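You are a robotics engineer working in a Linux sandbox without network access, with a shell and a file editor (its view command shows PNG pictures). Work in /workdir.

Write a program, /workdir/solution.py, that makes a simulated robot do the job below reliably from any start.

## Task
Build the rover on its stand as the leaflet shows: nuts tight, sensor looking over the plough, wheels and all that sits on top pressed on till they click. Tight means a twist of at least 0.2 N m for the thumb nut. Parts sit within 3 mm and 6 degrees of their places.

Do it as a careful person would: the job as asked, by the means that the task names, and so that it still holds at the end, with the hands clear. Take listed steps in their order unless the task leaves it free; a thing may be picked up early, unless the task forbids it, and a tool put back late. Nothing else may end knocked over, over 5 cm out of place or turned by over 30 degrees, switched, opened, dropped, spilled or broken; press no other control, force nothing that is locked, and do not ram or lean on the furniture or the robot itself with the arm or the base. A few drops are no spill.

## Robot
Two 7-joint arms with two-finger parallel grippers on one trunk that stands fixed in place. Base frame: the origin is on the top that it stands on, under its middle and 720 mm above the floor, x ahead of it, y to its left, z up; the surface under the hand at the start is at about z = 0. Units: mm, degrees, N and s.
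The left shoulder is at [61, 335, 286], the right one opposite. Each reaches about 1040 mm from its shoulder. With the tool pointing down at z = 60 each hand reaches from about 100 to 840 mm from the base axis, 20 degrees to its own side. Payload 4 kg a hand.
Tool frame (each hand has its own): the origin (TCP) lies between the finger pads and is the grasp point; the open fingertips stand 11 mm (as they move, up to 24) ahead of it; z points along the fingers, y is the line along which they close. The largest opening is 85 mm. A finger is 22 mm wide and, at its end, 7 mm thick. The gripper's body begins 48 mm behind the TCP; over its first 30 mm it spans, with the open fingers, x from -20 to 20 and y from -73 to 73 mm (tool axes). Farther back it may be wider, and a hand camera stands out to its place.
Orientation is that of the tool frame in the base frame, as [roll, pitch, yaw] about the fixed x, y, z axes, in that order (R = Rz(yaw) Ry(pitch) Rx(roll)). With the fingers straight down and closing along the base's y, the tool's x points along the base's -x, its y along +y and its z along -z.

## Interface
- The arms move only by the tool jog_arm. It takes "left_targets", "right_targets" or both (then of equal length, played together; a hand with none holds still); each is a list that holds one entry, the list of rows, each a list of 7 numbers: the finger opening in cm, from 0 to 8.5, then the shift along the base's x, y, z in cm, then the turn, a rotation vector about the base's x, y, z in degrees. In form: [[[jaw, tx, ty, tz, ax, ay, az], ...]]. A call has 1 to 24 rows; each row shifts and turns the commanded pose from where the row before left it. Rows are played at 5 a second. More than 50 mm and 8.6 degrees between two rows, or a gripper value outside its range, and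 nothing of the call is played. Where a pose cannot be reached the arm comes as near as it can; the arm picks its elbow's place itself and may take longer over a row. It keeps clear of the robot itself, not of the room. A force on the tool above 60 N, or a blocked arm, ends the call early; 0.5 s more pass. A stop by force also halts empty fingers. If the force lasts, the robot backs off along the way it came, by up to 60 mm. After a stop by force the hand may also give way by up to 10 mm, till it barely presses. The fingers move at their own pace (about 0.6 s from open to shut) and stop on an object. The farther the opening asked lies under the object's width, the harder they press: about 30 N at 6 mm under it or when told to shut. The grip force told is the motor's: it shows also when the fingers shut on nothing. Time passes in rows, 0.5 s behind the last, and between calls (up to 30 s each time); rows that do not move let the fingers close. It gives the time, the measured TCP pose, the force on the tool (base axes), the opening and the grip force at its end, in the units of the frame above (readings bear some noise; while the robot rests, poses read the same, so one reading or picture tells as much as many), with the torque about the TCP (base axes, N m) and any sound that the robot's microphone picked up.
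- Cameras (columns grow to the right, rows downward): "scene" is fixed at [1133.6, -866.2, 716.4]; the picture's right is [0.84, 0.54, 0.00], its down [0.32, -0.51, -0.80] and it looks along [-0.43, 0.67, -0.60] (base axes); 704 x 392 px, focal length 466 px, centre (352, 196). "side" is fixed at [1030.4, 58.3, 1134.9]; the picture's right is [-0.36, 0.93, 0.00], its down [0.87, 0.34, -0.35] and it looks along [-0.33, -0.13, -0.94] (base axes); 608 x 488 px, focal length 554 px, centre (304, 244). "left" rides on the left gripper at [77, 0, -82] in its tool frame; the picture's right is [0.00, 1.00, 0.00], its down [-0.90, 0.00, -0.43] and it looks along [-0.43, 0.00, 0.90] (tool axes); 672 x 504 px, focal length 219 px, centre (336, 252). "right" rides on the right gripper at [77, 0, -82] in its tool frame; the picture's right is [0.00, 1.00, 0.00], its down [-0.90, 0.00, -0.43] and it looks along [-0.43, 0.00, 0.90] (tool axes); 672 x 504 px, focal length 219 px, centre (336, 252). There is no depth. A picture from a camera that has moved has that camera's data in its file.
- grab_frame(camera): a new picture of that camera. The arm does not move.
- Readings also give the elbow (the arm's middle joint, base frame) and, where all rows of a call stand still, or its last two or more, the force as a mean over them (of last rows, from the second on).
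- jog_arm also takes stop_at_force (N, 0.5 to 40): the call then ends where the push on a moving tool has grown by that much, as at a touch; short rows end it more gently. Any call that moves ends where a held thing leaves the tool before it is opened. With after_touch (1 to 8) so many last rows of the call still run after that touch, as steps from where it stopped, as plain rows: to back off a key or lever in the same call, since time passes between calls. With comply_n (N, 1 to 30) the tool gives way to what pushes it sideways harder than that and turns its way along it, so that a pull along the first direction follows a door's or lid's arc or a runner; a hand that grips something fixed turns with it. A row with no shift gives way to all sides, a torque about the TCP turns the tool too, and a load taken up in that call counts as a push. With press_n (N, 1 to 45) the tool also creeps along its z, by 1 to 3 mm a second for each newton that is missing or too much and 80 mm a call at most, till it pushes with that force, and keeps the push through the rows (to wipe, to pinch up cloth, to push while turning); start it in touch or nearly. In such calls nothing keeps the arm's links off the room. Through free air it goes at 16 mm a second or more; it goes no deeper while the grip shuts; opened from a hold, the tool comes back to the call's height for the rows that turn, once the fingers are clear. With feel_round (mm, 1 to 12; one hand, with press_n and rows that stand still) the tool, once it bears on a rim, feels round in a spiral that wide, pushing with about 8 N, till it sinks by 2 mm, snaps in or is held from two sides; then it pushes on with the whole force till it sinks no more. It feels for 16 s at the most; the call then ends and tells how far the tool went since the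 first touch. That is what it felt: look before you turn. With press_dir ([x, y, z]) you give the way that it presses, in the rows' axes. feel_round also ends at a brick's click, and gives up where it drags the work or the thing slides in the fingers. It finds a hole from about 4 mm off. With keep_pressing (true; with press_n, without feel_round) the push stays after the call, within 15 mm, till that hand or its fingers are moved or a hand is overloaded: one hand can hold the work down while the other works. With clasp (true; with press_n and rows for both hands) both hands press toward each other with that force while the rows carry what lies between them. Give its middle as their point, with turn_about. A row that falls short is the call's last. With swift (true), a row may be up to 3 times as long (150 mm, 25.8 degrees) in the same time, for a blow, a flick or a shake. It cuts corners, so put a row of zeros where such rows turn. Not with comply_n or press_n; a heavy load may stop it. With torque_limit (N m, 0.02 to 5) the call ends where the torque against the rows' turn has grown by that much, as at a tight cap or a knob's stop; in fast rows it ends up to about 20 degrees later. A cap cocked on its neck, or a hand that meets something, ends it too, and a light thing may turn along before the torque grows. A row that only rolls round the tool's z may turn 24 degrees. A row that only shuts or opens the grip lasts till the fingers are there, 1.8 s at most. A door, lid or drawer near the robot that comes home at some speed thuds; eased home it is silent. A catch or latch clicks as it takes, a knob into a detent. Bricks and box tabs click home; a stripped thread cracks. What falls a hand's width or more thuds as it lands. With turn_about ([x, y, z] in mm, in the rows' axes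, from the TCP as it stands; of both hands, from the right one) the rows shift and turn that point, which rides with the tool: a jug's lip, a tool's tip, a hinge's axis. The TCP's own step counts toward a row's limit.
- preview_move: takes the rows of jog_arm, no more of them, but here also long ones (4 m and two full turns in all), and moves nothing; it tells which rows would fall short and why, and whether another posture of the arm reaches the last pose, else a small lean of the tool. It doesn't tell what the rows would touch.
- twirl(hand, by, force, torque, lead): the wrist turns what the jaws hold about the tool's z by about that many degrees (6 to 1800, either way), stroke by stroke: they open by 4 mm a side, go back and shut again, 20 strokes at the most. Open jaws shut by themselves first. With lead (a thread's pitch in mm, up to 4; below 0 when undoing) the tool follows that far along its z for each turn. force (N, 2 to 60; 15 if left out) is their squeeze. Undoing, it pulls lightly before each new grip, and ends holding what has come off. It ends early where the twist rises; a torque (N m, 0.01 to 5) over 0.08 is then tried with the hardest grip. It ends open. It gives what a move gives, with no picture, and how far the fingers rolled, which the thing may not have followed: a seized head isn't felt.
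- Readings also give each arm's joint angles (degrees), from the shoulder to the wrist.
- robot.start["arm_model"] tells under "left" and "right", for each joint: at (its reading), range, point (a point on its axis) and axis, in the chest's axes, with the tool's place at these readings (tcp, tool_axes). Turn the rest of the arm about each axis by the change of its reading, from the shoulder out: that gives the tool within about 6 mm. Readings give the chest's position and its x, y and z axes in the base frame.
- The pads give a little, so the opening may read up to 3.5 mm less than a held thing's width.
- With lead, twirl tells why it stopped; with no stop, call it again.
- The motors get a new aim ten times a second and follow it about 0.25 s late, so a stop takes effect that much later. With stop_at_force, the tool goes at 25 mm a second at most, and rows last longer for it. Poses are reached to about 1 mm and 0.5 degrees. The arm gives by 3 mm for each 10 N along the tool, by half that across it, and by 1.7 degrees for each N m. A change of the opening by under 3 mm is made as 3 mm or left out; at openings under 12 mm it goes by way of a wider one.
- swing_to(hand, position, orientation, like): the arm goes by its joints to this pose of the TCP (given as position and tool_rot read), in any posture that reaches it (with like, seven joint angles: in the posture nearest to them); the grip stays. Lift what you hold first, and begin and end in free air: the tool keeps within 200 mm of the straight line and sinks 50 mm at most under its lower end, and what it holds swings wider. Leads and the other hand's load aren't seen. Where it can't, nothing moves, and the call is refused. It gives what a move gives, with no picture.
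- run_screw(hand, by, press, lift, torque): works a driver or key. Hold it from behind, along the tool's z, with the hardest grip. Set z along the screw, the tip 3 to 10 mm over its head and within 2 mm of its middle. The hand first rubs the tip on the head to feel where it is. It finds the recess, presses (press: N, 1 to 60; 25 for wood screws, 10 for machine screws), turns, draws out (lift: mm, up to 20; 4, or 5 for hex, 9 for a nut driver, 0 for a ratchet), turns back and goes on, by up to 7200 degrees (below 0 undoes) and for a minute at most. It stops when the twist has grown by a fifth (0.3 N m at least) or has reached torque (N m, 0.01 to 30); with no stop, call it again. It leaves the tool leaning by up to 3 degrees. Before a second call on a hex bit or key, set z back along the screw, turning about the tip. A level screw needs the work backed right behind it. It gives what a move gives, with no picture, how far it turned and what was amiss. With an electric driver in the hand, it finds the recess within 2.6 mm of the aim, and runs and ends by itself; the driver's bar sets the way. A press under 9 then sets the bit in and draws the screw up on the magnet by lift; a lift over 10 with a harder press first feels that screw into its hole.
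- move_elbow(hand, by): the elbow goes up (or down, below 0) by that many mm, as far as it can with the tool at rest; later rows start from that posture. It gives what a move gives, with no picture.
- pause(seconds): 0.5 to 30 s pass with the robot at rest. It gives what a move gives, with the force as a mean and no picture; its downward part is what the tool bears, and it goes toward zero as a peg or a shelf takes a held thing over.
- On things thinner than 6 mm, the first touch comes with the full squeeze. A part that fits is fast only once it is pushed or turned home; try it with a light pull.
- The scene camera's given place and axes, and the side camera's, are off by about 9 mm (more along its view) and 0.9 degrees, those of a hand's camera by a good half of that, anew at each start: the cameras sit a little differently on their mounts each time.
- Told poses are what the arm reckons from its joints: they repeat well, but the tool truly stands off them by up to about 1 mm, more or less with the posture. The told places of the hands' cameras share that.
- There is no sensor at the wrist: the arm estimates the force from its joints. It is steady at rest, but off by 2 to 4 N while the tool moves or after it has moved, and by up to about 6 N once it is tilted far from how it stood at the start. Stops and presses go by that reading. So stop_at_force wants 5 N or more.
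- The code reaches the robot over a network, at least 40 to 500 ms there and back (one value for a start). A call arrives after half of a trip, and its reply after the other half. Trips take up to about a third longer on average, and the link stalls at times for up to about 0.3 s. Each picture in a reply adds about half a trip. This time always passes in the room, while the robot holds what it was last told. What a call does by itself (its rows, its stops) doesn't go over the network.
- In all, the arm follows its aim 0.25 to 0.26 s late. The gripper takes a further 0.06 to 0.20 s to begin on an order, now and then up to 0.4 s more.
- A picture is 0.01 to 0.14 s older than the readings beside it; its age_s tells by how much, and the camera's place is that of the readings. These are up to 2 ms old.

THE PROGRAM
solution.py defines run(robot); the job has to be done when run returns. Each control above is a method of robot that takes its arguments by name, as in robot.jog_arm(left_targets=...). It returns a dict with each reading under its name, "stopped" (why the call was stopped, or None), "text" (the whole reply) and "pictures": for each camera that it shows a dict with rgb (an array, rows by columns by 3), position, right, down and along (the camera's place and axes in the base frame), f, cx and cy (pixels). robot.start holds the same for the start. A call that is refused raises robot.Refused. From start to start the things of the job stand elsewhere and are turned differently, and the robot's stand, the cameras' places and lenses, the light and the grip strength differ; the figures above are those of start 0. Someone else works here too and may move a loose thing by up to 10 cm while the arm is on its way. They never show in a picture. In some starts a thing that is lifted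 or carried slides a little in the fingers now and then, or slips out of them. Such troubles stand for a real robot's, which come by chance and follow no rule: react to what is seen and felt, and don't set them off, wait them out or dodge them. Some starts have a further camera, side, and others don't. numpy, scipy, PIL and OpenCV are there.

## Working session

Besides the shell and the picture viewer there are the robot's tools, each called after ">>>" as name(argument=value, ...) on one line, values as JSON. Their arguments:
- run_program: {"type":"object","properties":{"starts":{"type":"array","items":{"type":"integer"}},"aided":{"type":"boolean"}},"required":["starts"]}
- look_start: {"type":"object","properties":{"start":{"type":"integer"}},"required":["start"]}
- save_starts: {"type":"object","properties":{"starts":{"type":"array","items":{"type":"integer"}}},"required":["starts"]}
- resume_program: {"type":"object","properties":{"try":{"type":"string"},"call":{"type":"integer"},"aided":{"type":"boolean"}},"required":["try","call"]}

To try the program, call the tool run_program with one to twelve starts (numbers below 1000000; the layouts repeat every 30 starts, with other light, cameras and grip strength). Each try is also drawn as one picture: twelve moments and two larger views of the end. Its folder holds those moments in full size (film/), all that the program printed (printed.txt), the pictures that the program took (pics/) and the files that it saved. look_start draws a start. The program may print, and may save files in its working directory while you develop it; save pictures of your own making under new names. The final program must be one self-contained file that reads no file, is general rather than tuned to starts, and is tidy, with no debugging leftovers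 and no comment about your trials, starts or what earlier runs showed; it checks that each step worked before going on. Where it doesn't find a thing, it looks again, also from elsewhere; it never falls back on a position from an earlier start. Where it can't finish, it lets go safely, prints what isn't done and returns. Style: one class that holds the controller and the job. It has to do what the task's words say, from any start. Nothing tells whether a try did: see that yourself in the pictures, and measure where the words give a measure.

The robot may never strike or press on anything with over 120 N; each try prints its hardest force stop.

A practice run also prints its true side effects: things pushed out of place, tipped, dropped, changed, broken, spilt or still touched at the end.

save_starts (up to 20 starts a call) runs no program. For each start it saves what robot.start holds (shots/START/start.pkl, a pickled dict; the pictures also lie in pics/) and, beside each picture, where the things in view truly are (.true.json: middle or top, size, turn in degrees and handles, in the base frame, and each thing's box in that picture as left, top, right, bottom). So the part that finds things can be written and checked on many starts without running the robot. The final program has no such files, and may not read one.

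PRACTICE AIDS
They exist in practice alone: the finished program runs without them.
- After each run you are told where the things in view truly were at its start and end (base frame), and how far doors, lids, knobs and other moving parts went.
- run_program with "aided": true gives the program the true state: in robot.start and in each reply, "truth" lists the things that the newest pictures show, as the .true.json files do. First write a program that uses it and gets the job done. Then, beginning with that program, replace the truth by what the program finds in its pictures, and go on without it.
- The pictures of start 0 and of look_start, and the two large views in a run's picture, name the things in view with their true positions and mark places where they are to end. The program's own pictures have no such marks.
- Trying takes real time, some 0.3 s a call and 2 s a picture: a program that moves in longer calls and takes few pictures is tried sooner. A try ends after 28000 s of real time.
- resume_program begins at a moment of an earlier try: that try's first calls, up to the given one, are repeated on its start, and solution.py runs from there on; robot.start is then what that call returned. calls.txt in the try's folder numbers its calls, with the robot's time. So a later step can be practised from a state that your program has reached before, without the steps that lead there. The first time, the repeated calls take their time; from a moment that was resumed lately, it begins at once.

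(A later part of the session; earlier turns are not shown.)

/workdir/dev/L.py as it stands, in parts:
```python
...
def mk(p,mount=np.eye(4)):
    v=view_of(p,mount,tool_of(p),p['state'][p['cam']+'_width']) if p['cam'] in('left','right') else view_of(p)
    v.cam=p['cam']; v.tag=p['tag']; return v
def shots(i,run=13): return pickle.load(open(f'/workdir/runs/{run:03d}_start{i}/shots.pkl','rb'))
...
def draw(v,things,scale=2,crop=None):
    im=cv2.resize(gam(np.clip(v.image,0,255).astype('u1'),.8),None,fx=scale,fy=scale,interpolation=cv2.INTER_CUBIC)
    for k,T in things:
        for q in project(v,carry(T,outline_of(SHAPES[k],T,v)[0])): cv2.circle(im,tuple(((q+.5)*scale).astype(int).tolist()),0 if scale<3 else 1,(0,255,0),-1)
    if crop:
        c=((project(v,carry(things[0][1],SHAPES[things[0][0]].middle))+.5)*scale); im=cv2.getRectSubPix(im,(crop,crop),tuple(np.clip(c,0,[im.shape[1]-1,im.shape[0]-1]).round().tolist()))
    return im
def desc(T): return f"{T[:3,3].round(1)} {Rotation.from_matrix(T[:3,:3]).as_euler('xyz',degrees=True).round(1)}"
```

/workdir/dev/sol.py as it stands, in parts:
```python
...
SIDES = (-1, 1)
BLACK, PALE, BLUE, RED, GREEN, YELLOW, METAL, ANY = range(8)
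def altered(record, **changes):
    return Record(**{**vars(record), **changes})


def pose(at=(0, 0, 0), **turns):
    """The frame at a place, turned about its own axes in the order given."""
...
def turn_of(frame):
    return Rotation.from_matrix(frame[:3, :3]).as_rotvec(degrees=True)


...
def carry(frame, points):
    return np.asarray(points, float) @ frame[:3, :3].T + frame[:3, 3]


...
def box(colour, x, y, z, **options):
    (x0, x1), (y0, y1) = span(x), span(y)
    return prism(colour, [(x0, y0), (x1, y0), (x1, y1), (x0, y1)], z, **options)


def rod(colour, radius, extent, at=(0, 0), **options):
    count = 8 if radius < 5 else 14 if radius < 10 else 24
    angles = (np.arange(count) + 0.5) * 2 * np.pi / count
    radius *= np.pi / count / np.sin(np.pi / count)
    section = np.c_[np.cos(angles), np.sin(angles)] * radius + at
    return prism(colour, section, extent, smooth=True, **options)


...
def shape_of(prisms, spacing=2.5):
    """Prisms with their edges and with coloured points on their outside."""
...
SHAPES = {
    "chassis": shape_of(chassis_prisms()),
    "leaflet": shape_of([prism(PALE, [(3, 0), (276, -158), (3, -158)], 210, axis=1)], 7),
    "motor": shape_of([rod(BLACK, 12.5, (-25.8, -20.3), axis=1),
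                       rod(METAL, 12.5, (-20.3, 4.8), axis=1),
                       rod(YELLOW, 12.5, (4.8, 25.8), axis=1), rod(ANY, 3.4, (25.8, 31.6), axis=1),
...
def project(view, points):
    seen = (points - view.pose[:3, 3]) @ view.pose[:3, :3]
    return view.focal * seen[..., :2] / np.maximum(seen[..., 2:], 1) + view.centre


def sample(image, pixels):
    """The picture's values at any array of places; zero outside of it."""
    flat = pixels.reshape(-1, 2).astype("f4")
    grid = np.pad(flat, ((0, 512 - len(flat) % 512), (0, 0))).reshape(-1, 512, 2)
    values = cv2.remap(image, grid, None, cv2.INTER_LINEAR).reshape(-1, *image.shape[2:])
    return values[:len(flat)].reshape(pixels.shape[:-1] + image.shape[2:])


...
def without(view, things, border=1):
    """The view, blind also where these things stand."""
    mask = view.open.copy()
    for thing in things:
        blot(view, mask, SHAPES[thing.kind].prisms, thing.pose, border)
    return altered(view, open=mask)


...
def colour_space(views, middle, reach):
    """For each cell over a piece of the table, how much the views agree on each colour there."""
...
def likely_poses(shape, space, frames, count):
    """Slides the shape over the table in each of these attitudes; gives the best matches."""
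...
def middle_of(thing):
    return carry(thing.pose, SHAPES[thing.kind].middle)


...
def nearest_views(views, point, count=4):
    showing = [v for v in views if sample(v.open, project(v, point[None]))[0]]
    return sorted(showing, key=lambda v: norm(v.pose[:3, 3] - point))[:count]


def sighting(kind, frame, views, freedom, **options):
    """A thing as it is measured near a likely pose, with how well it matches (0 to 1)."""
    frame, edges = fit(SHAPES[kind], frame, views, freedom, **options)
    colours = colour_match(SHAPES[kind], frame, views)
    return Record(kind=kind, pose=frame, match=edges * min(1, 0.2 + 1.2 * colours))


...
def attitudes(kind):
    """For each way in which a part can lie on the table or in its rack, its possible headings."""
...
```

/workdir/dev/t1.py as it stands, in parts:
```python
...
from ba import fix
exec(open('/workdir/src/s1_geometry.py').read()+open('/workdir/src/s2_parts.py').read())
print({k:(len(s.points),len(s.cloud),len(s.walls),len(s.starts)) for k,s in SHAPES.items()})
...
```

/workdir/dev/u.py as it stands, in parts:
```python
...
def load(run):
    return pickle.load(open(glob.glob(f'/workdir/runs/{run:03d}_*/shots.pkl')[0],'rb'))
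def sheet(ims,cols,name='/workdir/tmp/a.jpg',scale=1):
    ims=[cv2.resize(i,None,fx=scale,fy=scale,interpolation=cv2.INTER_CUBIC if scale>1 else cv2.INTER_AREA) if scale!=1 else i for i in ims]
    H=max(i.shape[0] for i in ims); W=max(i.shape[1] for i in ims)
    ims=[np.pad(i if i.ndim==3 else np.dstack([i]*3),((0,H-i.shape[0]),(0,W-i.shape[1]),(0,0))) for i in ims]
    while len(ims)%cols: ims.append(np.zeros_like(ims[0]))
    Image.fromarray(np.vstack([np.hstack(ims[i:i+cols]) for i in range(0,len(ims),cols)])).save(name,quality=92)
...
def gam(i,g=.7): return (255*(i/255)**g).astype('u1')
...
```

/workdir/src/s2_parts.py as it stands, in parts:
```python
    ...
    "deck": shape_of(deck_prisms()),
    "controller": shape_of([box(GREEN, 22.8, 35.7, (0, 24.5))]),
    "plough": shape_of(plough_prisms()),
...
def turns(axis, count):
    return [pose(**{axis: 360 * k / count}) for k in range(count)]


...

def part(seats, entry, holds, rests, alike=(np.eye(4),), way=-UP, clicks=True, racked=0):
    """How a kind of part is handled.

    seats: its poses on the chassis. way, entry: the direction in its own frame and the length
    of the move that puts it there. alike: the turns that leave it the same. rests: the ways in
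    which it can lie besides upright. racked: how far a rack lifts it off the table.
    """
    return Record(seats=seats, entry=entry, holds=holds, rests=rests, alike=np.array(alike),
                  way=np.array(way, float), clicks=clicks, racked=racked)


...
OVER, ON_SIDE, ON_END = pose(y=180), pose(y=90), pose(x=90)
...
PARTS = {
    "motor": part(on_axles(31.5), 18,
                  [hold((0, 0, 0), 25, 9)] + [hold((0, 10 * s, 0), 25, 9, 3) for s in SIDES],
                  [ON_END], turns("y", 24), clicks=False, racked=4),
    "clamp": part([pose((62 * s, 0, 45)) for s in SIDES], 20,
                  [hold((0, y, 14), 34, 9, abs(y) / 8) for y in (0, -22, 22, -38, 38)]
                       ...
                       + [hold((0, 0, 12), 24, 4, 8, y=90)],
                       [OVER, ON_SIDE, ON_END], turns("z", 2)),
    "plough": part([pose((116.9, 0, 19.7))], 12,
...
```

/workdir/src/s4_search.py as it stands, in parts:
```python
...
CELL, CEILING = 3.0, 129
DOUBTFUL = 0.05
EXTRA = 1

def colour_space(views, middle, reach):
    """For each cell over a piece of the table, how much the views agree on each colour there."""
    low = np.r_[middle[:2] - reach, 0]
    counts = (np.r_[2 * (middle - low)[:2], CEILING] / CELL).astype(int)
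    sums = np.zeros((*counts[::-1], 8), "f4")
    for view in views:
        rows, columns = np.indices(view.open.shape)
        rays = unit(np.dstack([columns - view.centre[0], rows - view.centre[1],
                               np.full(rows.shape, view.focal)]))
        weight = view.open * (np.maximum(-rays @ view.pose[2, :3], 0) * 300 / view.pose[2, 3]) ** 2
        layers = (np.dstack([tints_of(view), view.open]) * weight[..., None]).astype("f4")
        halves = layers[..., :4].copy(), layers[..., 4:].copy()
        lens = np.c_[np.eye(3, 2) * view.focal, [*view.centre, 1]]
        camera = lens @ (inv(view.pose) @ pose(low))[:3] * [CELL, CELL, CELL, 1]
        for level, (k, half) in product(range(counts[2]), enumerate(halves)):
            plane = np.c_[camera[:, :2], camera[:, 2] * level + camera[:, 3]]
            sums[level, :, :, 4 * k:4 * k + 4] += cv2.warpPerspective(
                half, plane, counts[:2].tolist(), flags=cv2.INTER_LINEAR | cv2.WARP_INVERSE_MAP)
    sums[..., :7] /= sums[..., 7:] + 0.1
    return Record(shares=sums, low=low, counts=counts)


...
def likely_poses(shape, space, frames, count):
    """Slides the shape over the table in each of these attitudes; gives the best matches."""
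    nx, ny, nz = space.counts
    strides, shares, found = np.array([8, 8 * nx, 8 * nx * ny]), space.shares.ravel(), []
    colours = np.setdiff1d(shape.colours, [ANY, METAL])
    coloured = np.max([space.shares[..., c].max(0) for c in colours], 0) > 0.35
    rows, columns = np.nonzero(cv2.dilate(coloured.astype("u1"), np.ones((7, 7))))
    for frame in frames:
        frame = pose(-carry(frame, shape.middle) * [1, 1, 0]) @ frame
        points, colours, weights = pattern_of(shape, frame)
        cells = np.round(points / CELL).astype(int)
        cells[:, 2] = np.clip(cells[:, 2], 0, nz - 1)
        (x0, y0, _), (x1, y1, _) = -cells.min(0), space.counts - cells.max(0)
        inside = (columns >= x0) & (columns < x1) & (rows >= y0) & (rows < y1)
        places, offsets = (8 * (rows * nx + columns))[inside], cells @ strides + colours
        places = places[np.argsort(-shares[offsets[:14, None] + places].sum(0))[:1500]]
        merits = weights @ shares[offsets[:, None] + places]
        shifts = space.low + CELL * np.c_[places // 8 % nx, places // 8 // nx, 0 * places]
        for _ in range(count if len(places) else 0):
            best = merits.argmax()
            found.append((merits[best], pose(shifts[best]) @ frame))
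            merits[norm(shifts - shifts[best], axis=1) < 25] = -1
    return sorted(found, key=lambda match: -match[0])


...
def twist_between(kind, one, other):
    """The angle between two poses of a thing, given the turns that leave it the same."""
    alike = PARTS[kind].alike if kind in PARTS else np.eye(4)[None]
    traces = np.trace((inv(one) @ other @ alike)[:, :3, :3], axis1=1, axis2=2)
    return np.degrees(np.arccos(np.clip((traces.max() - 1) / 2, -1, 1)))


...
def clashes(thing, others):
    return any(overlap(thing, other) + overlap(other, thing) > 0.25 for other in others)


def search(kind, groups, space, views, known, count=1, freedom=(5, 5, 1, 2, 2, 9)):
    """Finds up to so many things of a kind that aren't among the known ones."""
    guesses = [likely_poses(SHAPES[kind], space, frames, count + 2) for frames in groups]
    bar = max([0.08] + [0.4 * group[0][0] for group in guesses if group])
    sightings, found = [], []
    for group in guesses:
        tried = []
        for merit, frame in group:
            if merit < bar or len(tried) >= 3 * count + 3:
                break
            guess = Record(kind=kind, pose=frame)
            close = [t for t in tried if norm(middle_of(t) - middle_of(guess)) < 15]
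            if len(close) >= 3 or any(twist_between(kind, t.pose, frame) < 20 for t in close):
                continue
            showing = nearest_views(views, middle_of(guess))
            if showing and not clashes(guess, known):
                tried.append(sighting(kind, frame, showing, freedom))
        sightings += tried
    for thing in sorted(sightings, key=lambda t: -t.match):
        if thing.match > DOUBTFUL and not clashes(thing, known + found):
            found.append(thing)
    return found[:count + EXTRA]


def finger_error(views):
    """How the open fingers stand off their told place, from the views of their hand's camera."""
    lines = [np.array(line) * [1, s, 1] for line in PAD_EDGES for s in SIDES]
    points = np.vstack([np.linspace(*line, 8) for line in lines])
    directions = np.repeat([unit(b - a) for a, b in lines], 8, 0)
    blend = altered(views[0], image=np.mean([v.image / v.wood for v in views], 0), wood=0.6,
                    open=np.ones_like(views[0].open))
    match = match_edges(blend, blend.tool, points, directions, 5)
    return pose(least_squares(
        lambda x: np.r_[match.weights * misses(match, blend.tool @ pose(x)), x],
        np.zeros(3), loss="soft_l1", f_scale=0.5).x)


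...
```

View /workdir/tmp/leaflet.jpg

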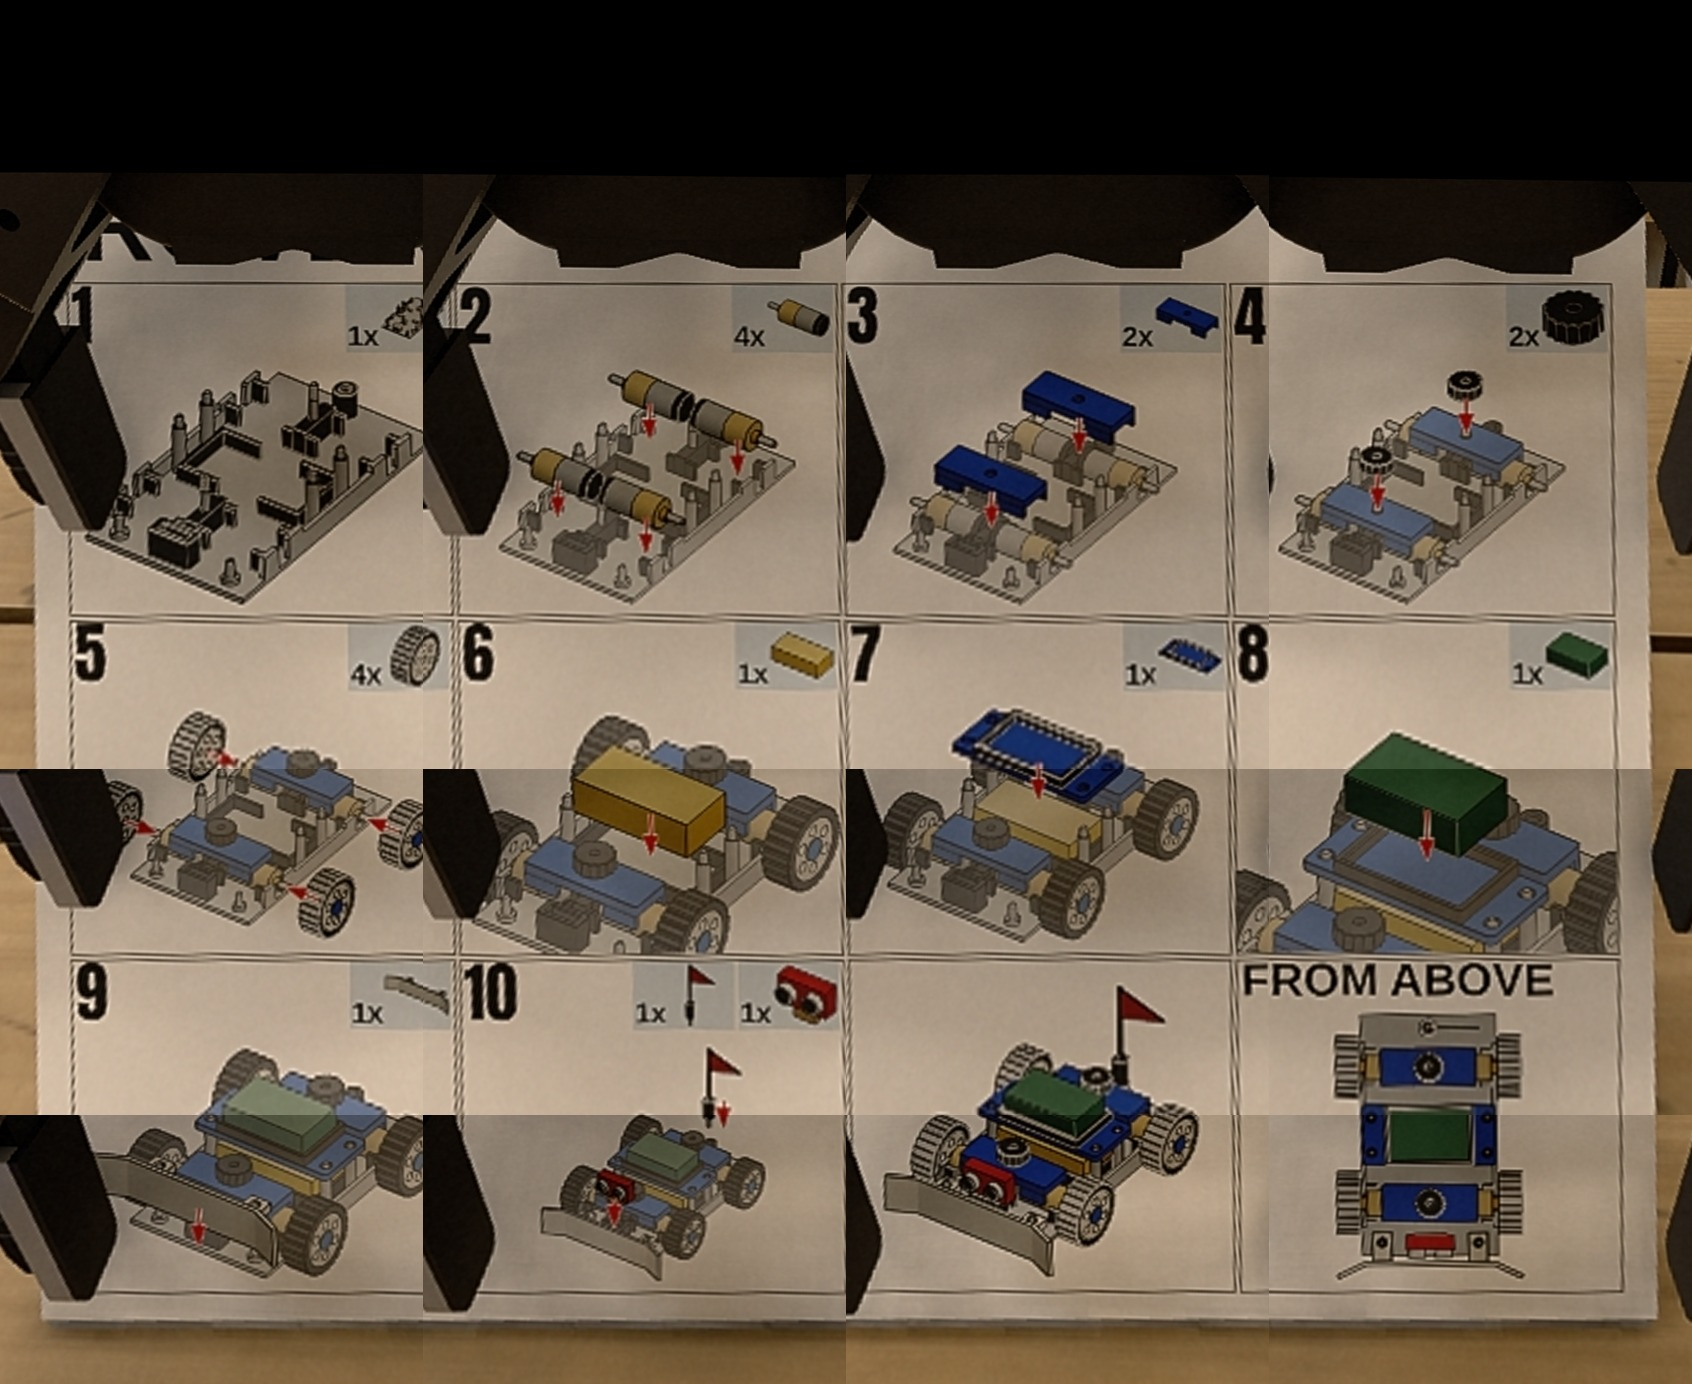

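```bash
cd /workdir/dev; cat > t9.py <<'E'
from L import *
R=pickle.load(open('X13.pkl','rb')); KK=pickle.load(open('K13.pkl','rb'))
def top(v,T,z,ra,rb,res=.12):
    A,B=np.meshgrid(np.arange(*ra,res),np.arange(*rb,res),indexing='ij')
    im=gam(np.clip(sample(v.image,project(v,carry(T,np.dstack([A,B,0*A+z])))),0,255).astype('u1'),.8).copy()
    for a in range(ra[0],ra[1],10):
        for b in range(rb[0],rb[1],10): cv2.circle(im,(int((b-rb[0])/res),int((a-ra[0])/res)),3 if a==b==0 else 1,(255,0,0),-1)
    return im
out=[]
for i in (9,1):
    S=shots(i); X,C=R[i]; V=[mk(s,X[s['cam']]) for s in S if s['cam'] in X]
    c=[k for k in KK[i] if k.kind=='controller'][0]
    out+=[top(v,c.pose,24.5,(-30,30),(-40,40)) for v in nearest_views(V,middle_of(c),2)]
sheet(out,2,scale=.7)
i=7
S=shots(i); X,C=R[i]; V=[without(mk(s,X[s['cam']]),KK[i][:2]) for s in S if s['cam'] in X]
sp=colour_space(V,C[:3,3],(400,680))
for g in attitudes('plough'):
    G=likely_poses(SHAPES['plough'],sp,g,3)
    print([(round(float(m),2),*middle_of(Record(kind='plough',pose=T))[:2].astype(int).tolist(),int(turn_of(T)[2])) for m,T in G[:12]])
print(sighting('plough',pose((519,-52,0),z=-88),nearest_views(V,np.array([519,-44,17.])),(5,5,1,2,2,9)))
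E
python t9.py
```

```text
[(0.45, 469, 148, 0), (0.41, 472, 148, -7), (0.38, 472, 148, 7), (0.37, 472, 175, 0), (0.37, 472, 175, -7), (0.37, 454, 157, 180), (0.37, 484, 148, 180), (0.36, 466, 145, -165), (0.36, 463, 151, 165), (0.35, 469, 130, -172), (0.35, 472, 121, 0), (0.35, 475, 121, 7)]
[(0.44, 469, 151, 0), (0.4, 472, 151, -7), (0.37, 463, 145, 7), (0.36, 454, 160, 180), (0.36, 463, 148, -165), (0.36, 484, 151, 180), (0.36, 469, 178, 0), (0.36, 463, 151, 165), (0.35, 472, 178, -7), (0.35, 469, 133, -172), (0.34, 460, 154, 172), (0.34, 475, 121, 7)]
[(0.5, 472, 148, 0), (0.45, 475, 127, 7), (0.44, 472, 175, 0), (0.42, 469, 157, -7), (0.41, 469, 154, 7), (0.41, 460, 151, 158), (0.39, 457, 148, 165), (0.39, 460, 145, -158), (0.38, 457, 133, -165), (0.38, 463, 175, 165), (0.37, 472, 184, -7), (0.37, 469, 124, 14)]
[(0.35, 472, 145, 96), (0.34, 466, 139, -94), (0.33, 892, 412, 96), (0.33, 466, 148, 94), (0.32, 460, 151, 0), (0.32, 466, 145, 4), (0.32, 901, 406, -94), (0.31, 463, 130, -91), (0.31, 463, 148, -9), (0.31, 460, 154, -4), (0.31, 469, 175, 94), (0.31, 922, 430, -89)]
[(0.39, 466, 163, -5), (0.38, 469, 148, 0), (0.38, 469, 136, -123), (0.37, 466, 136, -119), (0.37, 463, 163, 123), (0.37, 469, 136, 5), (0.36, 469, 151, 127), (0.36, 463, 163, -11), (0.36, 463, 136, 11), (0.35, 460, 163, 119), (0.33, 469, 175, 0), (0.32, 463, 136, 17)]
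[(0.43, 472, 154, 0), (0.4, 469, 139, 0), (0.38, 469, 157, 0), (0.38, 463, 145, 0), (0.37, 454, 148, 0), (0.36, 487, 145, 0), (0.36, 472, 124, 0), (0.35, 469, 157, 0), (0.35, 472, 112, 0), (0.34, 469, 115, 0), (0.34, 463, 154, 0), (0.34, 469, 163, 0)]
namespace(kind='plough', pose=array([[  0.04,   1.  ,   0.01, 519.24],
       [ -1.  ,   0.04,   0.  , -51.67],
       [  0.  ,  -0.01,   1.  ,   1.04],
       [  0.  ,   0.  ,   0.  ,   1.  ]]), match=np.float64(0.6335623474668554))
```

View /workdir/tmp/a.jpg

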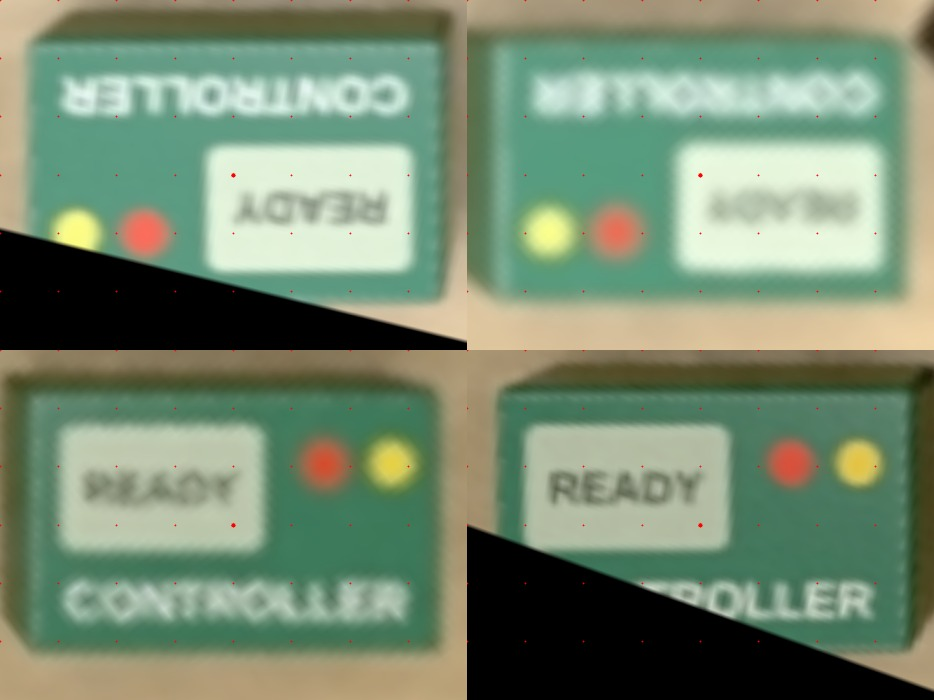

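```bash
cd /workdir; python - <<'E'
s=open('src/s4_search.py').read()
a=s.index('def search('); b=s.index('def finger_error')
s=s[:a]+'''def search(kind, groups, space, views, known, count=1, freedom=(5, 5, 1, 2, 2, 9)):
    """Finds up to so many things of a kind that aren't among the known ones."""
    def near(things, reach):
        return [t for t in things if norm(middle_of(t) - middle_of(guess)) < reach]

    shape, tried, found, places = SHAPES[kind], [], [], 0
    guesses = [Record(kind=kind, pose=frame, merit=merit, rest=rest)
               for rest, frames in enumerate(groups)
               for merit, frame in likely_poses(shape, space, frames, count + 2) if merit > 0.08]
    for guess in sorted(guesses, key=lambda g: -g.merit):
        around = near(tried, shape.radius)
        rivals = [t for t in around if t.rest == guess.rest]
        if around:
            worth = guess.merit > 0.6 * around[0].merit and len(rivals) < 4 and all(
                twist_between(kind, t.pose, guess.pose) > 20 for t in near(rivals, 15))
        else:
            worth = places < 2 * count + 5 and sum(t.match > SURE for t in found) < count + EXTRA
        if not worth or clashes(guess, known):
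            continue
        showing = nearest_views(views, middle_of(guess))
        if showing:
            places += not around
            tried.append(altered(guess, **vars(sighting(kind, guess.pose, showing, freedom))))
            found = []
            for thing in sorted(tried, key=lambda t: -t.match):
                if thing.match > DOUBTFUL and not clashes(thing, known + found):
                    found.append(thing)
    return found[:count + EXTRA]


'''+s[b:]
s=s.replace("DOUBTFUL = 0.05\nEXTRA = 1","DOUBTFUL, SURE = 0.25, 0.42\nEXTRA = 0")
s=s.replace('''    """The angle between two poses of a thing, given the turns that leave it the same."""
    alike = PARTS[kind].alike if kind in PARTS else np.eye(4)[None]
''','''    """The angle between two poses of a thing, given the turns that leave its look the same."""
    alike = PARTS[kind].alike if kind in PARTS and not PARTS[kind].marked else np.eye(4)[None]
''')
s=s.replace("    return sorted(found, key=lambda match: -match[0])\n","    return found\n")
open('src/s4_search.py','w').write(s)
s=open('src/s2_parts.py').read()
s=s.replace('''shape_of([box(GREEN, 22.8, 35.7, (0, 24.5))]),''','''shape_of([box(GREEN, 22.8, 35.7, (0, 24.3)),
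                            box(ANY, (-4.6, 17), (-4.8, 30.4), (24.3, 24.6))]),''')
s=s.replace('''def part(seats, entry, holds, rests, alike=(np.eye(4),), way=-UP, clicks=True, racked=0):''','''def part(seats, entry, holds, rests, alike=(np.eye(4),), way=-UP, clicks=True, racked=0,
         marked=False):''').replace("clicks=clicks, racked=racked)","clicks=clicks, racked=racked, marked=marked)")
s=s.replace('''                       [OVER, ON_SIDE, ON_END], turns("z", 2)),''','''                       [OVER, ON_SIDE, ON_END], turns("z", 2), marked=True),''')
open('src/s2_parts.py','w').write(s)
E
cd dev; time python t8.py
```

```text
1 leaflet [-216.8   -.3   -. ] [ .  . -.] [.79] 3s
   | bat .57 | dec .67 | con .69 | cla .60 .59 | whe .60 .60 .58 .55 | mas .70 | sen .61 | mot .60 .55 .55 .48 | nut .72 .63 | plo .62 29s
0 leaflet [-202.4   3.4    . ] [ .   .  -1.5] [.74] 3s
   | bat .53 | dec .55 | con .55 | cla .56 .54 | whe .59 .55 .52 .51 | mas .68 | sen .50 | mot .49 .48 .41 .39 | nut .70 .61 | plo .59T34 30s
2 leaflet [-217.    -.2    . ] [-.   .   .1] [.65] 2s
   | bat .58 | dec .67 | con .59 | cla .58 .58 | whe .63 .60 .54 .51 | mas .65 | sen .53 | mot .51 .49 .46 .40 | nut .70 .63 | plo .63 27s
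3 leaflet [-205.8    4.9    . ] [-.   .   .4] [.8] 2s
   | bat .68 | dec .67 | con .48 | cla .58 .57 | whe .62 .58 .57 .56 | mas .67 | sen .55 | mot .48 .48 .47 .42 | nut .78 .67 | plo .73 26s
4 leaflet [-208.2   13.     . ] [-.   .  -.7] [.73] 2s
   | bat .61 | dec .64 | con .58 | cla .59 .53 | whe .57 .56 .55 .49 | mas .61 | sen .49 | mot .42 .42 .41 .41 | nut .64 .61 | plo .59 28s
5 leaflet [-217.    -1.1   -. ] [ .   .  -.2] [.64] 2s
   | bat .46 | dec .65 | con .69 | cla .62 .58 | whe .57 .56 .52 .47 | mas .72 | sen .53 | mot .54 .52 .48 .48 | nut .73 .58 | plo .65T32 29s
6 leaflet [-217.6   -1.5   -. ] [-.   .  -.1] [.75] 2s
   | bat .68 | dec .61 | con .62 | cla .71 .48 | whe .60 .56 .55 .52 | mas .70 | sen .55 | mot .55 .51 .48 .44 | nut .70 .68 | plo .71 26s
7 leaflet [-216.7    .     . ] [.  .  .1] [.8] 2s
   | bat .72 | dec .69 | con .67 | cla .66 .48 | whe .62 .59 .56 .56 | mas .66 | sen .43 | mot .60 .54 .46 .45 | nut .66 .65 | plo .30!!196T33 36s
8 leaflet [-216.8    .3    . ] [-.   .   .3] [.64] 2s
   | bat .64 | dec .66 | con .56 | cla .66 .53 | whe .67 .63 .61 .55 | mas .70 | sen .50 | mot .51 .47 .46 .46 | nut .77 .72 | plo .67 34s
9 leaflet [-218.    -.4    . ] [ .   .  -.2] [.84] 2s
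   | bat .46 | dec .59 | con .67 | cla .57 .56 | whe .65 .62 .49 .48 | mas .74 | sen .51 | mot .54 .49 .45 .41 | nut .71 .63 | plo .72T34 36s
10 leaflet [-216.8   -.5   -. ] [ .   .  -.1] [.78] 3s
   | bat .50 | dec .65 | con .67 | cla .61 .53 | whe .66 .61 .61 .60 | mas .73 | sen .58 | mot .53 .51 .50 .49 | nut .74 .68 | plo .64 30s
11 leaflet [-203.9   64.8   -. ] [-.   .   .1] [.68] 3s
   | bat .57 | dec .54 | con .67 | cla .61 .56 | whe .68 .66 .57 .55 | mas .75 | sen .62 | mot .55 .51 .41 .39 | nut .65 .65 | plo .67T35 36s
real	3m13.599s
user	5m59.067s
sys	0m2.902s
```

```bash
cd /workdir/dev; cat > t9.py <<'E'
from L import *
R=pickle.load(open('X13.pkl','rb')); KK=pickle.load(open('K13.pkl','rb'))
i=7
S=shots(i); X,C=R[i]; V=[without(mk(s,X[s['cam']]),KK[i][:2]) for s in S if s['cam'] in X]
sp=colour_space(V,C[:3,3],(400,680))
G=likely_poses(SHAPES['plough'],sp,attitudes('plough')[0],3)
print([(round(float(m),2),*middle_of(Record(kind='plough',pose=T))[:2].astype(int).tolist(),int(turn_of(T)[2])) for m,T in G if abs(turn_of(T)[2]+88)<20])
old=sol.sighting
def sg(k,f,*a,**kw):
    r=old(k,f,*a,**kw); print(desc(f),round(r.match,2)); return r
sol.sighting=sg
search('plough',attitudes('plough'),sp,V,KK[i][:-1])
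sheet([(sp.shares[l,:,:,PALE]*255).astype('u1') for l in (1,7,11)],3,scale=1.6)
E
python t9.py | awk 'NR<2||NR%4==0'
```

```text
[(0.28, 298, -766, -105), (0.27, 493, -763, -105), (0.27, 616, -760, -105), (0.28, 286, -748, -97), (0.28, 595, -745, -97), (0.28, 622, -748, -97), (0.3, 619, -745, -90), (0.29, 592, -745, -90), (0.29, 283, -748, -90), (0.3, 493, -745, -82), (0.29, 283, -745, -82), (0.29, 592, -745, -82), (0.28, 595, -751, -75), (0.28, 289, -754, -75), (0.28, 523, -751, -75)]
[477.1 148.1   0. ] [0. 0. 0.] 0.24
[445.3 155.2   3.5] [  0. -34. 165.] 0.11
[456.3 143.1  34.4] [-180.    0. -165.] 0.1
[477.1 148.1   0. ] [  0.   0. 180.] 0.17
[480.1 145.1  34.4] [180.   0. 180.] 0.12
[ 278.6 -753.5    3.5] [ 0.   0.  82.5] 0.16
[ 286.6 -750.4    0. ] [ 0.  0. 90.] 0.18
[ 616.6 -750.4   34.4] [180.   0.  90.] 0.17
[911.1 425.3  35.1] [180.  -65.   22.5] 0.0
[ 495.5 -762.7    0. ] [ 0.  0. 75.] 0.19
[ 285.2 -739.6   35.1] [-180.   -65.   -97.5] 0.07
[ 627.5 -756.7    0. ] [ 0.  0. 75.] 0.11
[ 277.4 -769.     3.5] [ 0.   0.  67.5] 0.03
[ 592.6 -742.1    3.5] [  0. -34.  90.] 0.25
[ 284.6 -753.4    0. ] [  0.    0.  -82.5] 0.14
[ 285.  -807.5   13.3] [-105.   90.    0.] 0.03
[895.3 434.2   3.5] [  0. -34. 165.] 0.03
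[ 280.6 -770.7   13.3] [90. 90.  0.] 0.03
[ 607.8 -742.9   35.1] [-180.  -65. -105.] 0.09
[ 610.6 -778.1   13.3] [-90.  90.   0.] 0.17
[ 622.6 -743.7   13.3] [90. 90.  0.] 0.16
[906.6 430.    0. ] [  0.    0.  157.5] 0.01
[648.3  62.2   3.5] [ -0. -34. -30.] 0.06
[ 484.7 -754.     0. ] [  0.    0.  112.5] 0.11
[894.3 404.1   3.5] [   0.    0. -165.] 0.01
[638.1  60.3  34.4] [180.   0. -30.] 0.08
[ 493.5 -749.3    3.5] [ -0.  -34.  112.5] 0.21
[ 503.3 -799.    13.3] [-82.5  90.    0. ] 0.07
[ 660.5 -762.2    3.5] [  0. -34.  60.] 0.06
[937.2 409.1   3.5] [ -0.  -34.   22.5] 0.0
[621.1 214.1   0. ] [  0.    0.  -52.5] 0.05
[592.5 206.5   0. ] [  0.    0.  -37.5] 0.04
[584.3 195.4   3.5] [  0.   0. 135.] 0.04
[919.6 344.6  34.4] [180.    0.  142.5] 0.01
[598.5 212.5  34.4] [180.    0.  -37.5] 0.04
[919.6 341.6   0. ] [  0.    0.  142.5] 0.01
[616.7 210.9  13.3] [-135.   90.    0.] 0.04
[622.4 265.2  13.3] [45. 90.  0.] 0.03/workdir/dev/sol.py:655: UserWarning: Gimbal lock detected. Setting third angle to zero since it is not possible to uniquely determine all angles.
  tried.append(altered(guess, **vars(sighting(kind, guess.pose, showing, freedom))))
```

View /workdir/tmp/a.jpg

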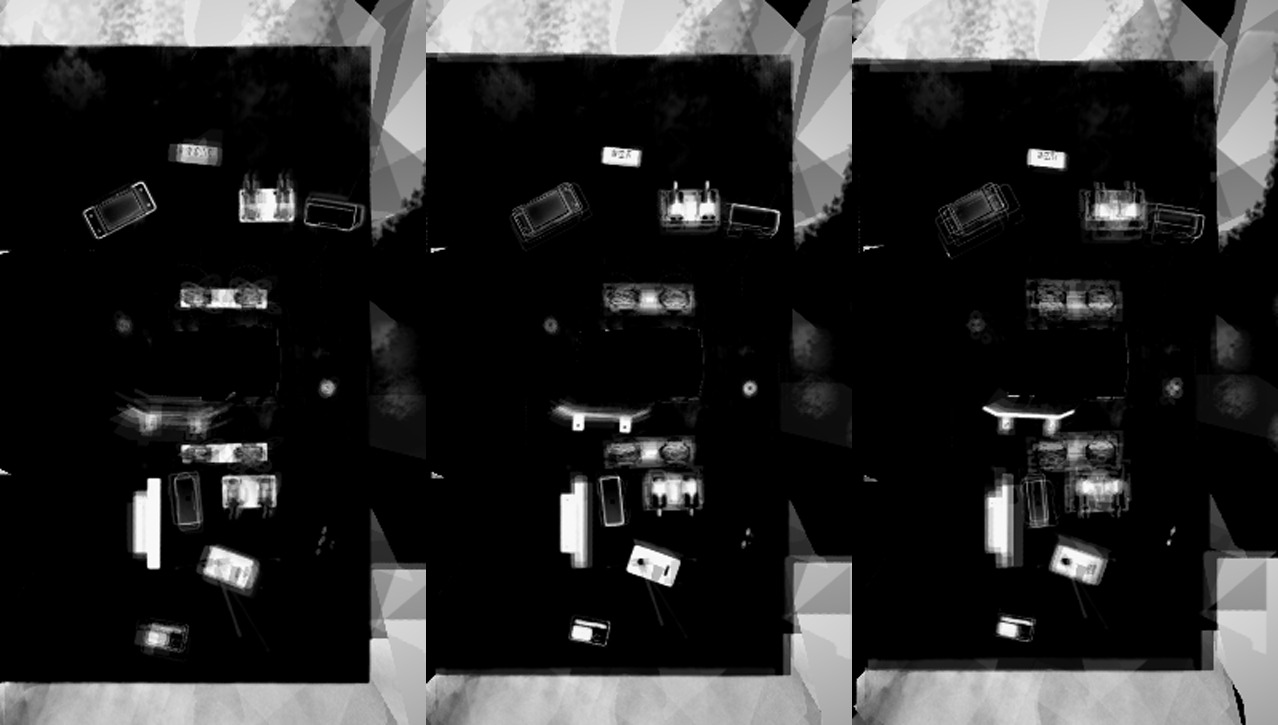

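```bash
cd /workdir; python - <<'E'
s=open('src/s4_search.py').read()
s=s.replace('''    return Record(shares=sums, low=low, counts=counts)
''','''    bare = ((sums[0, :, :, :METAL].max(2) < 0.4) & (sums[0, :, :, 7] > 0.05)).astype("u1")
    table = cv2.morphologyEx(cv2.erode(bare, np.ones((7, 7))), cv2.MORPH_CLOSE, np.ones((81, 81)),
                             borderType=cv2.BORDER_REPLICATE)
    return Record(shares=sums, low=low, counts=counts, bare=bare, table=table)
''')
s=s.replace('''    table = cv2.morphologyEx(cv2.erode(bare, np.ones((7, 7))), cv2.MORPH_CLOSE, np.ones((81, 81)),
                             borderType=cv2.BORDER_REPLICATE)
''','''    table = np.outer(bare.mean(1) > 0.2, bare.mean(0) > 0.2)
''')
s=s.replace('np.ones((7, 7))))\n    for frame in frames','np.ones((7, 7))) * space.table)\n    for frame in frames')
s=s.replace('''        places = places[np.argsort(-shares[offsets[:14, None] + places].sum(0))[:1500]]
''','''        few = np.r_[:14, 130:140]
        places = places[np.argsort(-weights[few] @ shares[offsets[few, None] + places])[:1200]]
''')
open('src/s4_search.py','w').write(s)
E
cd dev; sed -i 's/^sheet.*/sheet([sp.bare*255,sp.table.astype("u1")*255],3,scale=1.3)/' t9.py; python t9.py | wc -l;  time python t8.py
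```

```text
33
1 leaflet [-216.8   -.3   -. ] [ .  . -.] [.79] 2s
   | bat .57 | dec .67 | con .69 | cla .60 .59 | whe .60 .60 .58 .55 | mas .70 | sen .61 | mot .60 .55 .55 .48 | nut .72 .63 | plo .62 31s
0 leaflet [-202.    47.9    . ] [ .   .  -1.5] [.53] 2s
   | bat .53 | dec .55 | con .55 | cla .56 .54 | whe .59 .55 .52 .51 | mas .68 | sen .50 | mot .49 .48 .41 .39 | nut .70 .61 | plo .59T34 35s
2 leaflet [-217.    -.2    . ] [-.   .   .1] [.65] 2s
   | bat .58 | dec .67 | con .59 | cla .58 .58 | whe .63 .60 .54 .51 | mas .65 | sen .53 | mot .51 .49 .46 .40 | nut .70 .63 | plo .63 33s
3 leaflet [-205.4  -63.7    . ] [-.   .   .4] [.47] 2s
   | bat .68 | dec .68 | con .48 | cla .58 .57 | whe .62 .58 .57 .56 | mas .67 | sen .55 | mot .48 .48 .47 .42 | nut .78 .67 | plo .73 32s
4 leaflet [-208.2   23.5    . ] [ .   .  -.6] [.46] 2s
   | bat .61 | dec .64 | con .58 | cla .59 .53 | whe .57 .56 .55 .49 | mas .61 | sen .49 | mot .42 .42 .41 .41 | nut .64 .61 | plo .59 34s
5 leaflet [-217.    -1.1   -. ] [ .   .  -.2] [.64] 3s
   | bat .46 | dec .65 | con .69 | cla .62 .58 | whe .57 .56 .52 .47 | mas .72 | sen .53 | mot .54 .52 .48 .48 | nut .73 .58 | plo .65T32 35s
6 leaflet [-217.6   -1.5   -. ] [-.   .  -.1] [.75] 2s
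   | bat .68 | dec .61 | con .62 | cla .71 .48 | whe .60 .56 .55 .52 | mas .70 | sen .55 | mot .55 .51 .48 .44 | nut .70 .68 | plo .71 30s
7 leaflet [-216.7    .     . ] [.  .  .1] [.8] 3s
   | bat .72 | dec .69 | con .67 | cla .66 .48 | whe .62 .59 .56 .56 | mas .66 | sen .43 | mot .60 .54 .46 .45 | nut .66 .65 | plo .64 33s
8 leaflet [-216.8    .3    . ] [-.   .   .3] [.64] 2s
   | bat .64 | dec .66 | con .56 | cla .66 .53 | whe .67 .63 .61 .55 | mas .70 | sen .50 | mot .51 .47 .46 .46 | nut .77 .72 | plo .67 33s
9 leaflet [-218.    -.4    . ] [ .   .  -.2] [.84] 2s
   | bat .46 | dec .59 | con .67 | cla .57 .56 | whe .65 .62 .49 .48 | mas .74 | sen .51 | mot .54 .49 .45 .41 | nut .71 .63 | plo .72T34 33s
10 leaflet [-216.8   -.5   -. ] [ .   .  -.1] [.78] 2s
   | bat .50 | dec .65 | con .67 | cla .61 .53 | whe .66 .61 .61 .60 | mas .73 | sen .58 | mot .53 .51 .50 .49 | nut .74 .68 | plo .64 27s
11 leaflet [-203.9   64.8   -. ] [-.   .   .1] [.68] 2s
   | bat .57 | dec .54 | con .67 | cla .61 .56 | whe .68 .66 .57 .55 | mas .75 | sen .62 | mot .55 .51 .41 .39 | nut .65 .65 | plo .67T35 33s/workdir/dev/sol.py:658: UserWarning: Gimbal lock detected. Setting third angle to zero since it is not possible to uniquely determine all angles.
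  tried.append(altered(guess, **vars(sighting(kind, guess.pose, showing, freedom))))

real	3m21.610s
user	6m23.264s
sys	0m2.523s
```

View /workdir/tmp/a.jpg

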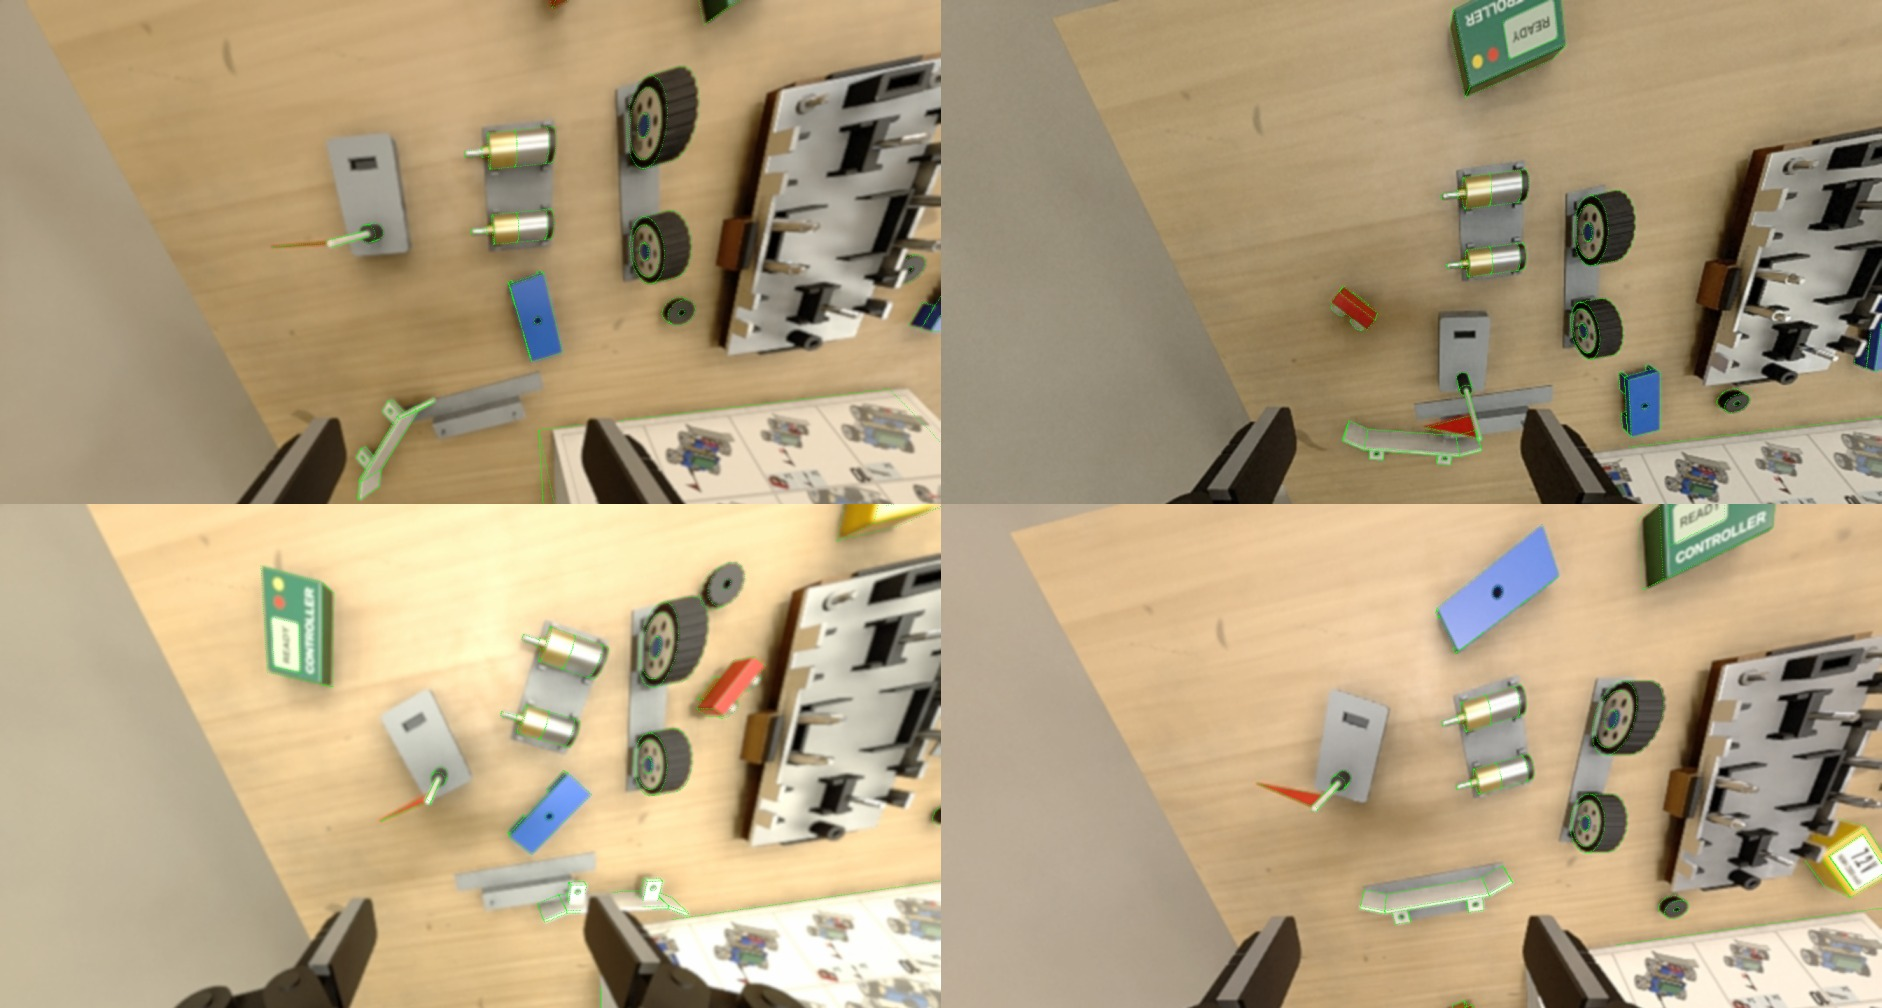

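```bash
cd /workdir/dev; cat > t9.py <<'E'
from L import *
import json
R=pickle.load(open('X13.pkl','rb')); KK=pickle.load(open('K13.pkl','rb'))
RK={"motor rack": shape_of([box(PALE, 30, 27, (0, 4))]+[box(PALE,(s*13,s*16),(t*16,t*22),(4,14)) for s,t in product(SIDES,SIDES)]),
"wheel rack": shape_of([box(PALE, 24, 16, (0, 10)), box(PALE, 16, 16, (10, 16))]),
"mast rack": shape_of([box(PALE, (-19, 63), 26, (0, 22.4))]),
"plough rack": shape_of([box(PALE, (-8, 14), 75, (0, 3.5)), box(PALE, (-29, -8), 53, (0, 18))]+[rod(PALE,3,(18,28),(-18.8,44*s)) for s in SIDES])}
SHAPES.update(RK)
out=[]
for i,k in((7,'plough'),(7,'motor'),(7,'wheel'),(7,'mast')):
    S=shots(i); X,C=R[i]; V=[mk(s,X[s['cam']]) for s in S if s['cam'] in X]
    c=[t for t in KK[i] if t.kind==k][0]; y=c.pose[:3,1]; T=pose(c.pose[:3,3]*[1,1,0],z=np.degrees(np.arctan2(-y[0],y[1])))
    if k=='plough':
        r=sighting('plough rack',pose((478,148,0)),nearest_views(V,np.array([478,148,0.])),(5,5,0,0,0,5)); T=r.pose; print(desc(T),r.match)
    for v in nearest_views(V,T[:3,3],3): out.append(draw(v,[(k+' rack',T)],4 if k=='plough' else 6,480)[60:420] if k!='plough' else draw(v,[(k+' rack',T)],4,480))
sheet(out,3,scale=.8)
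print({(tuple(pickle.load(open(f'/workdir/shots/{i}/start.pkl','rb'))['chest position'])) for i in range(30)})
s=[pickle.load(open(f'/workdir/shots/{i}/start.pkl','rb')) for i in range(30)]
for k in('left_position','right_position'): print(np.min([x[k] for x in s],0),np.max([x[k] for x in s],0))
print(s[0].keys())
E
python t9.py; grep -h -o '"foot_top_z": *\[[-0-9.]*' -r ../shots/*/pics/*.true.json | sort | uniq -c | sort -rn | head -5; head -c 600 ../runs/010_start27/printed.txt; grep -h -i "rolled" ../runs/01[01]*/printed.txt | cut -c1-500
```

```text
[473.8 151.    0. ] [ 0. -0. -0.] 0.3725861657005111
{(0.0, 0.0, 285.9), (-0.1, 0.0, 286.0), (0.0, 0.1, 286.0), (0.2, 0.1, 285.8), (-0.1, -0.2, 285.8), (-0.0, 0.1, 285.9), (0.0, -0.1, 285.8), (-0.2, -0.1, 285.7), (-0.2, -0.0, 285.6), (-0.1, -0.1, 285.7), (-0.1, -0.1, 285.8), (0.1, 0.1, 285.9), (-0.2, 0.1, 285.9), (-0.0, 0.0, 285.7), (-0.1, -0.1, 286.0), (-0.1, 0.1, 285.5), (0.0, 0.0, 285.8), (-0.1, 0.2, 285.9), (-0.1, -0.0, 285.8), (-0.0, -0.1, 285.6), (-0.0, 0.1, 285.8)}
[325.1  53.6 264.5] [536.9 557.6 456.5]
[ 373.1 -510.5  263.6] [499.2  26.4 372.4]
dict_keys(['stopped', 'text', 'time_s', 'left_position', 'left_tool_rot', 'left_force', 'left_torque', 'left_width', 'left_grip_force', 'left_joint angles', 'left_elbow', 'right_position', 'right_tool_rot', 'right_force', 'right_torque', 'right_width', 'right_grip_force', 'right_joint angles', 'right_elbow', 'chest position', 'chest axes', 'pictures', 'arm_model'])
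    960 "foot_top_z": [4.0
    904 "foot_top_z": [0.0
     20 "foot_top_z": [3.0
     16 "foot_top_z": [-12.0
      8 "foot_top_z": [-14.0
twirl t 361.7 [653.6, -200.3, 93.9] F [-1.9, -0.7, 1.2] w 41.2 g 0.1 fingers rolled: 11.0 strokes: 2 stopped: the twist at the wrist rose to the torque asked for
[0.28, -0.3, -0.15]
   truth nut tw [653.0, -200.0, 70.0] -114.0 0 [63.0, 78.0]
grip t 380.7 [628.8, -371.6, 41.3] F [-2.4, -0.4, 0.8] w 57.7 g 29.6
   truth wheel up [629.0, -371.0, 164.0] 3.0 90 [134.0, 193.0]
   truth wheel hover [652.0, -294.0, 42.0] 21.0 90 [13.0, 72.0]
in t 388.8 [653.6, -275.0, 50.9] F [-4.9, -6.0, 0.9] w 57.7 g 29.7
   truth wheel touch [653.0, -275.0, 42.0] 6.0 90 [13.0, 72.0]
feel t 397.4 [653.9, -273.0, 51.twirl t 361.7 [653.6, -200.3, 93.9] F [-1.9, -0.7, 1.2] w 41.2 g 0.1 fingers rolled: 11.0 strokes: 2 stopped: the twist at the wrist rose to the torque asked for
```

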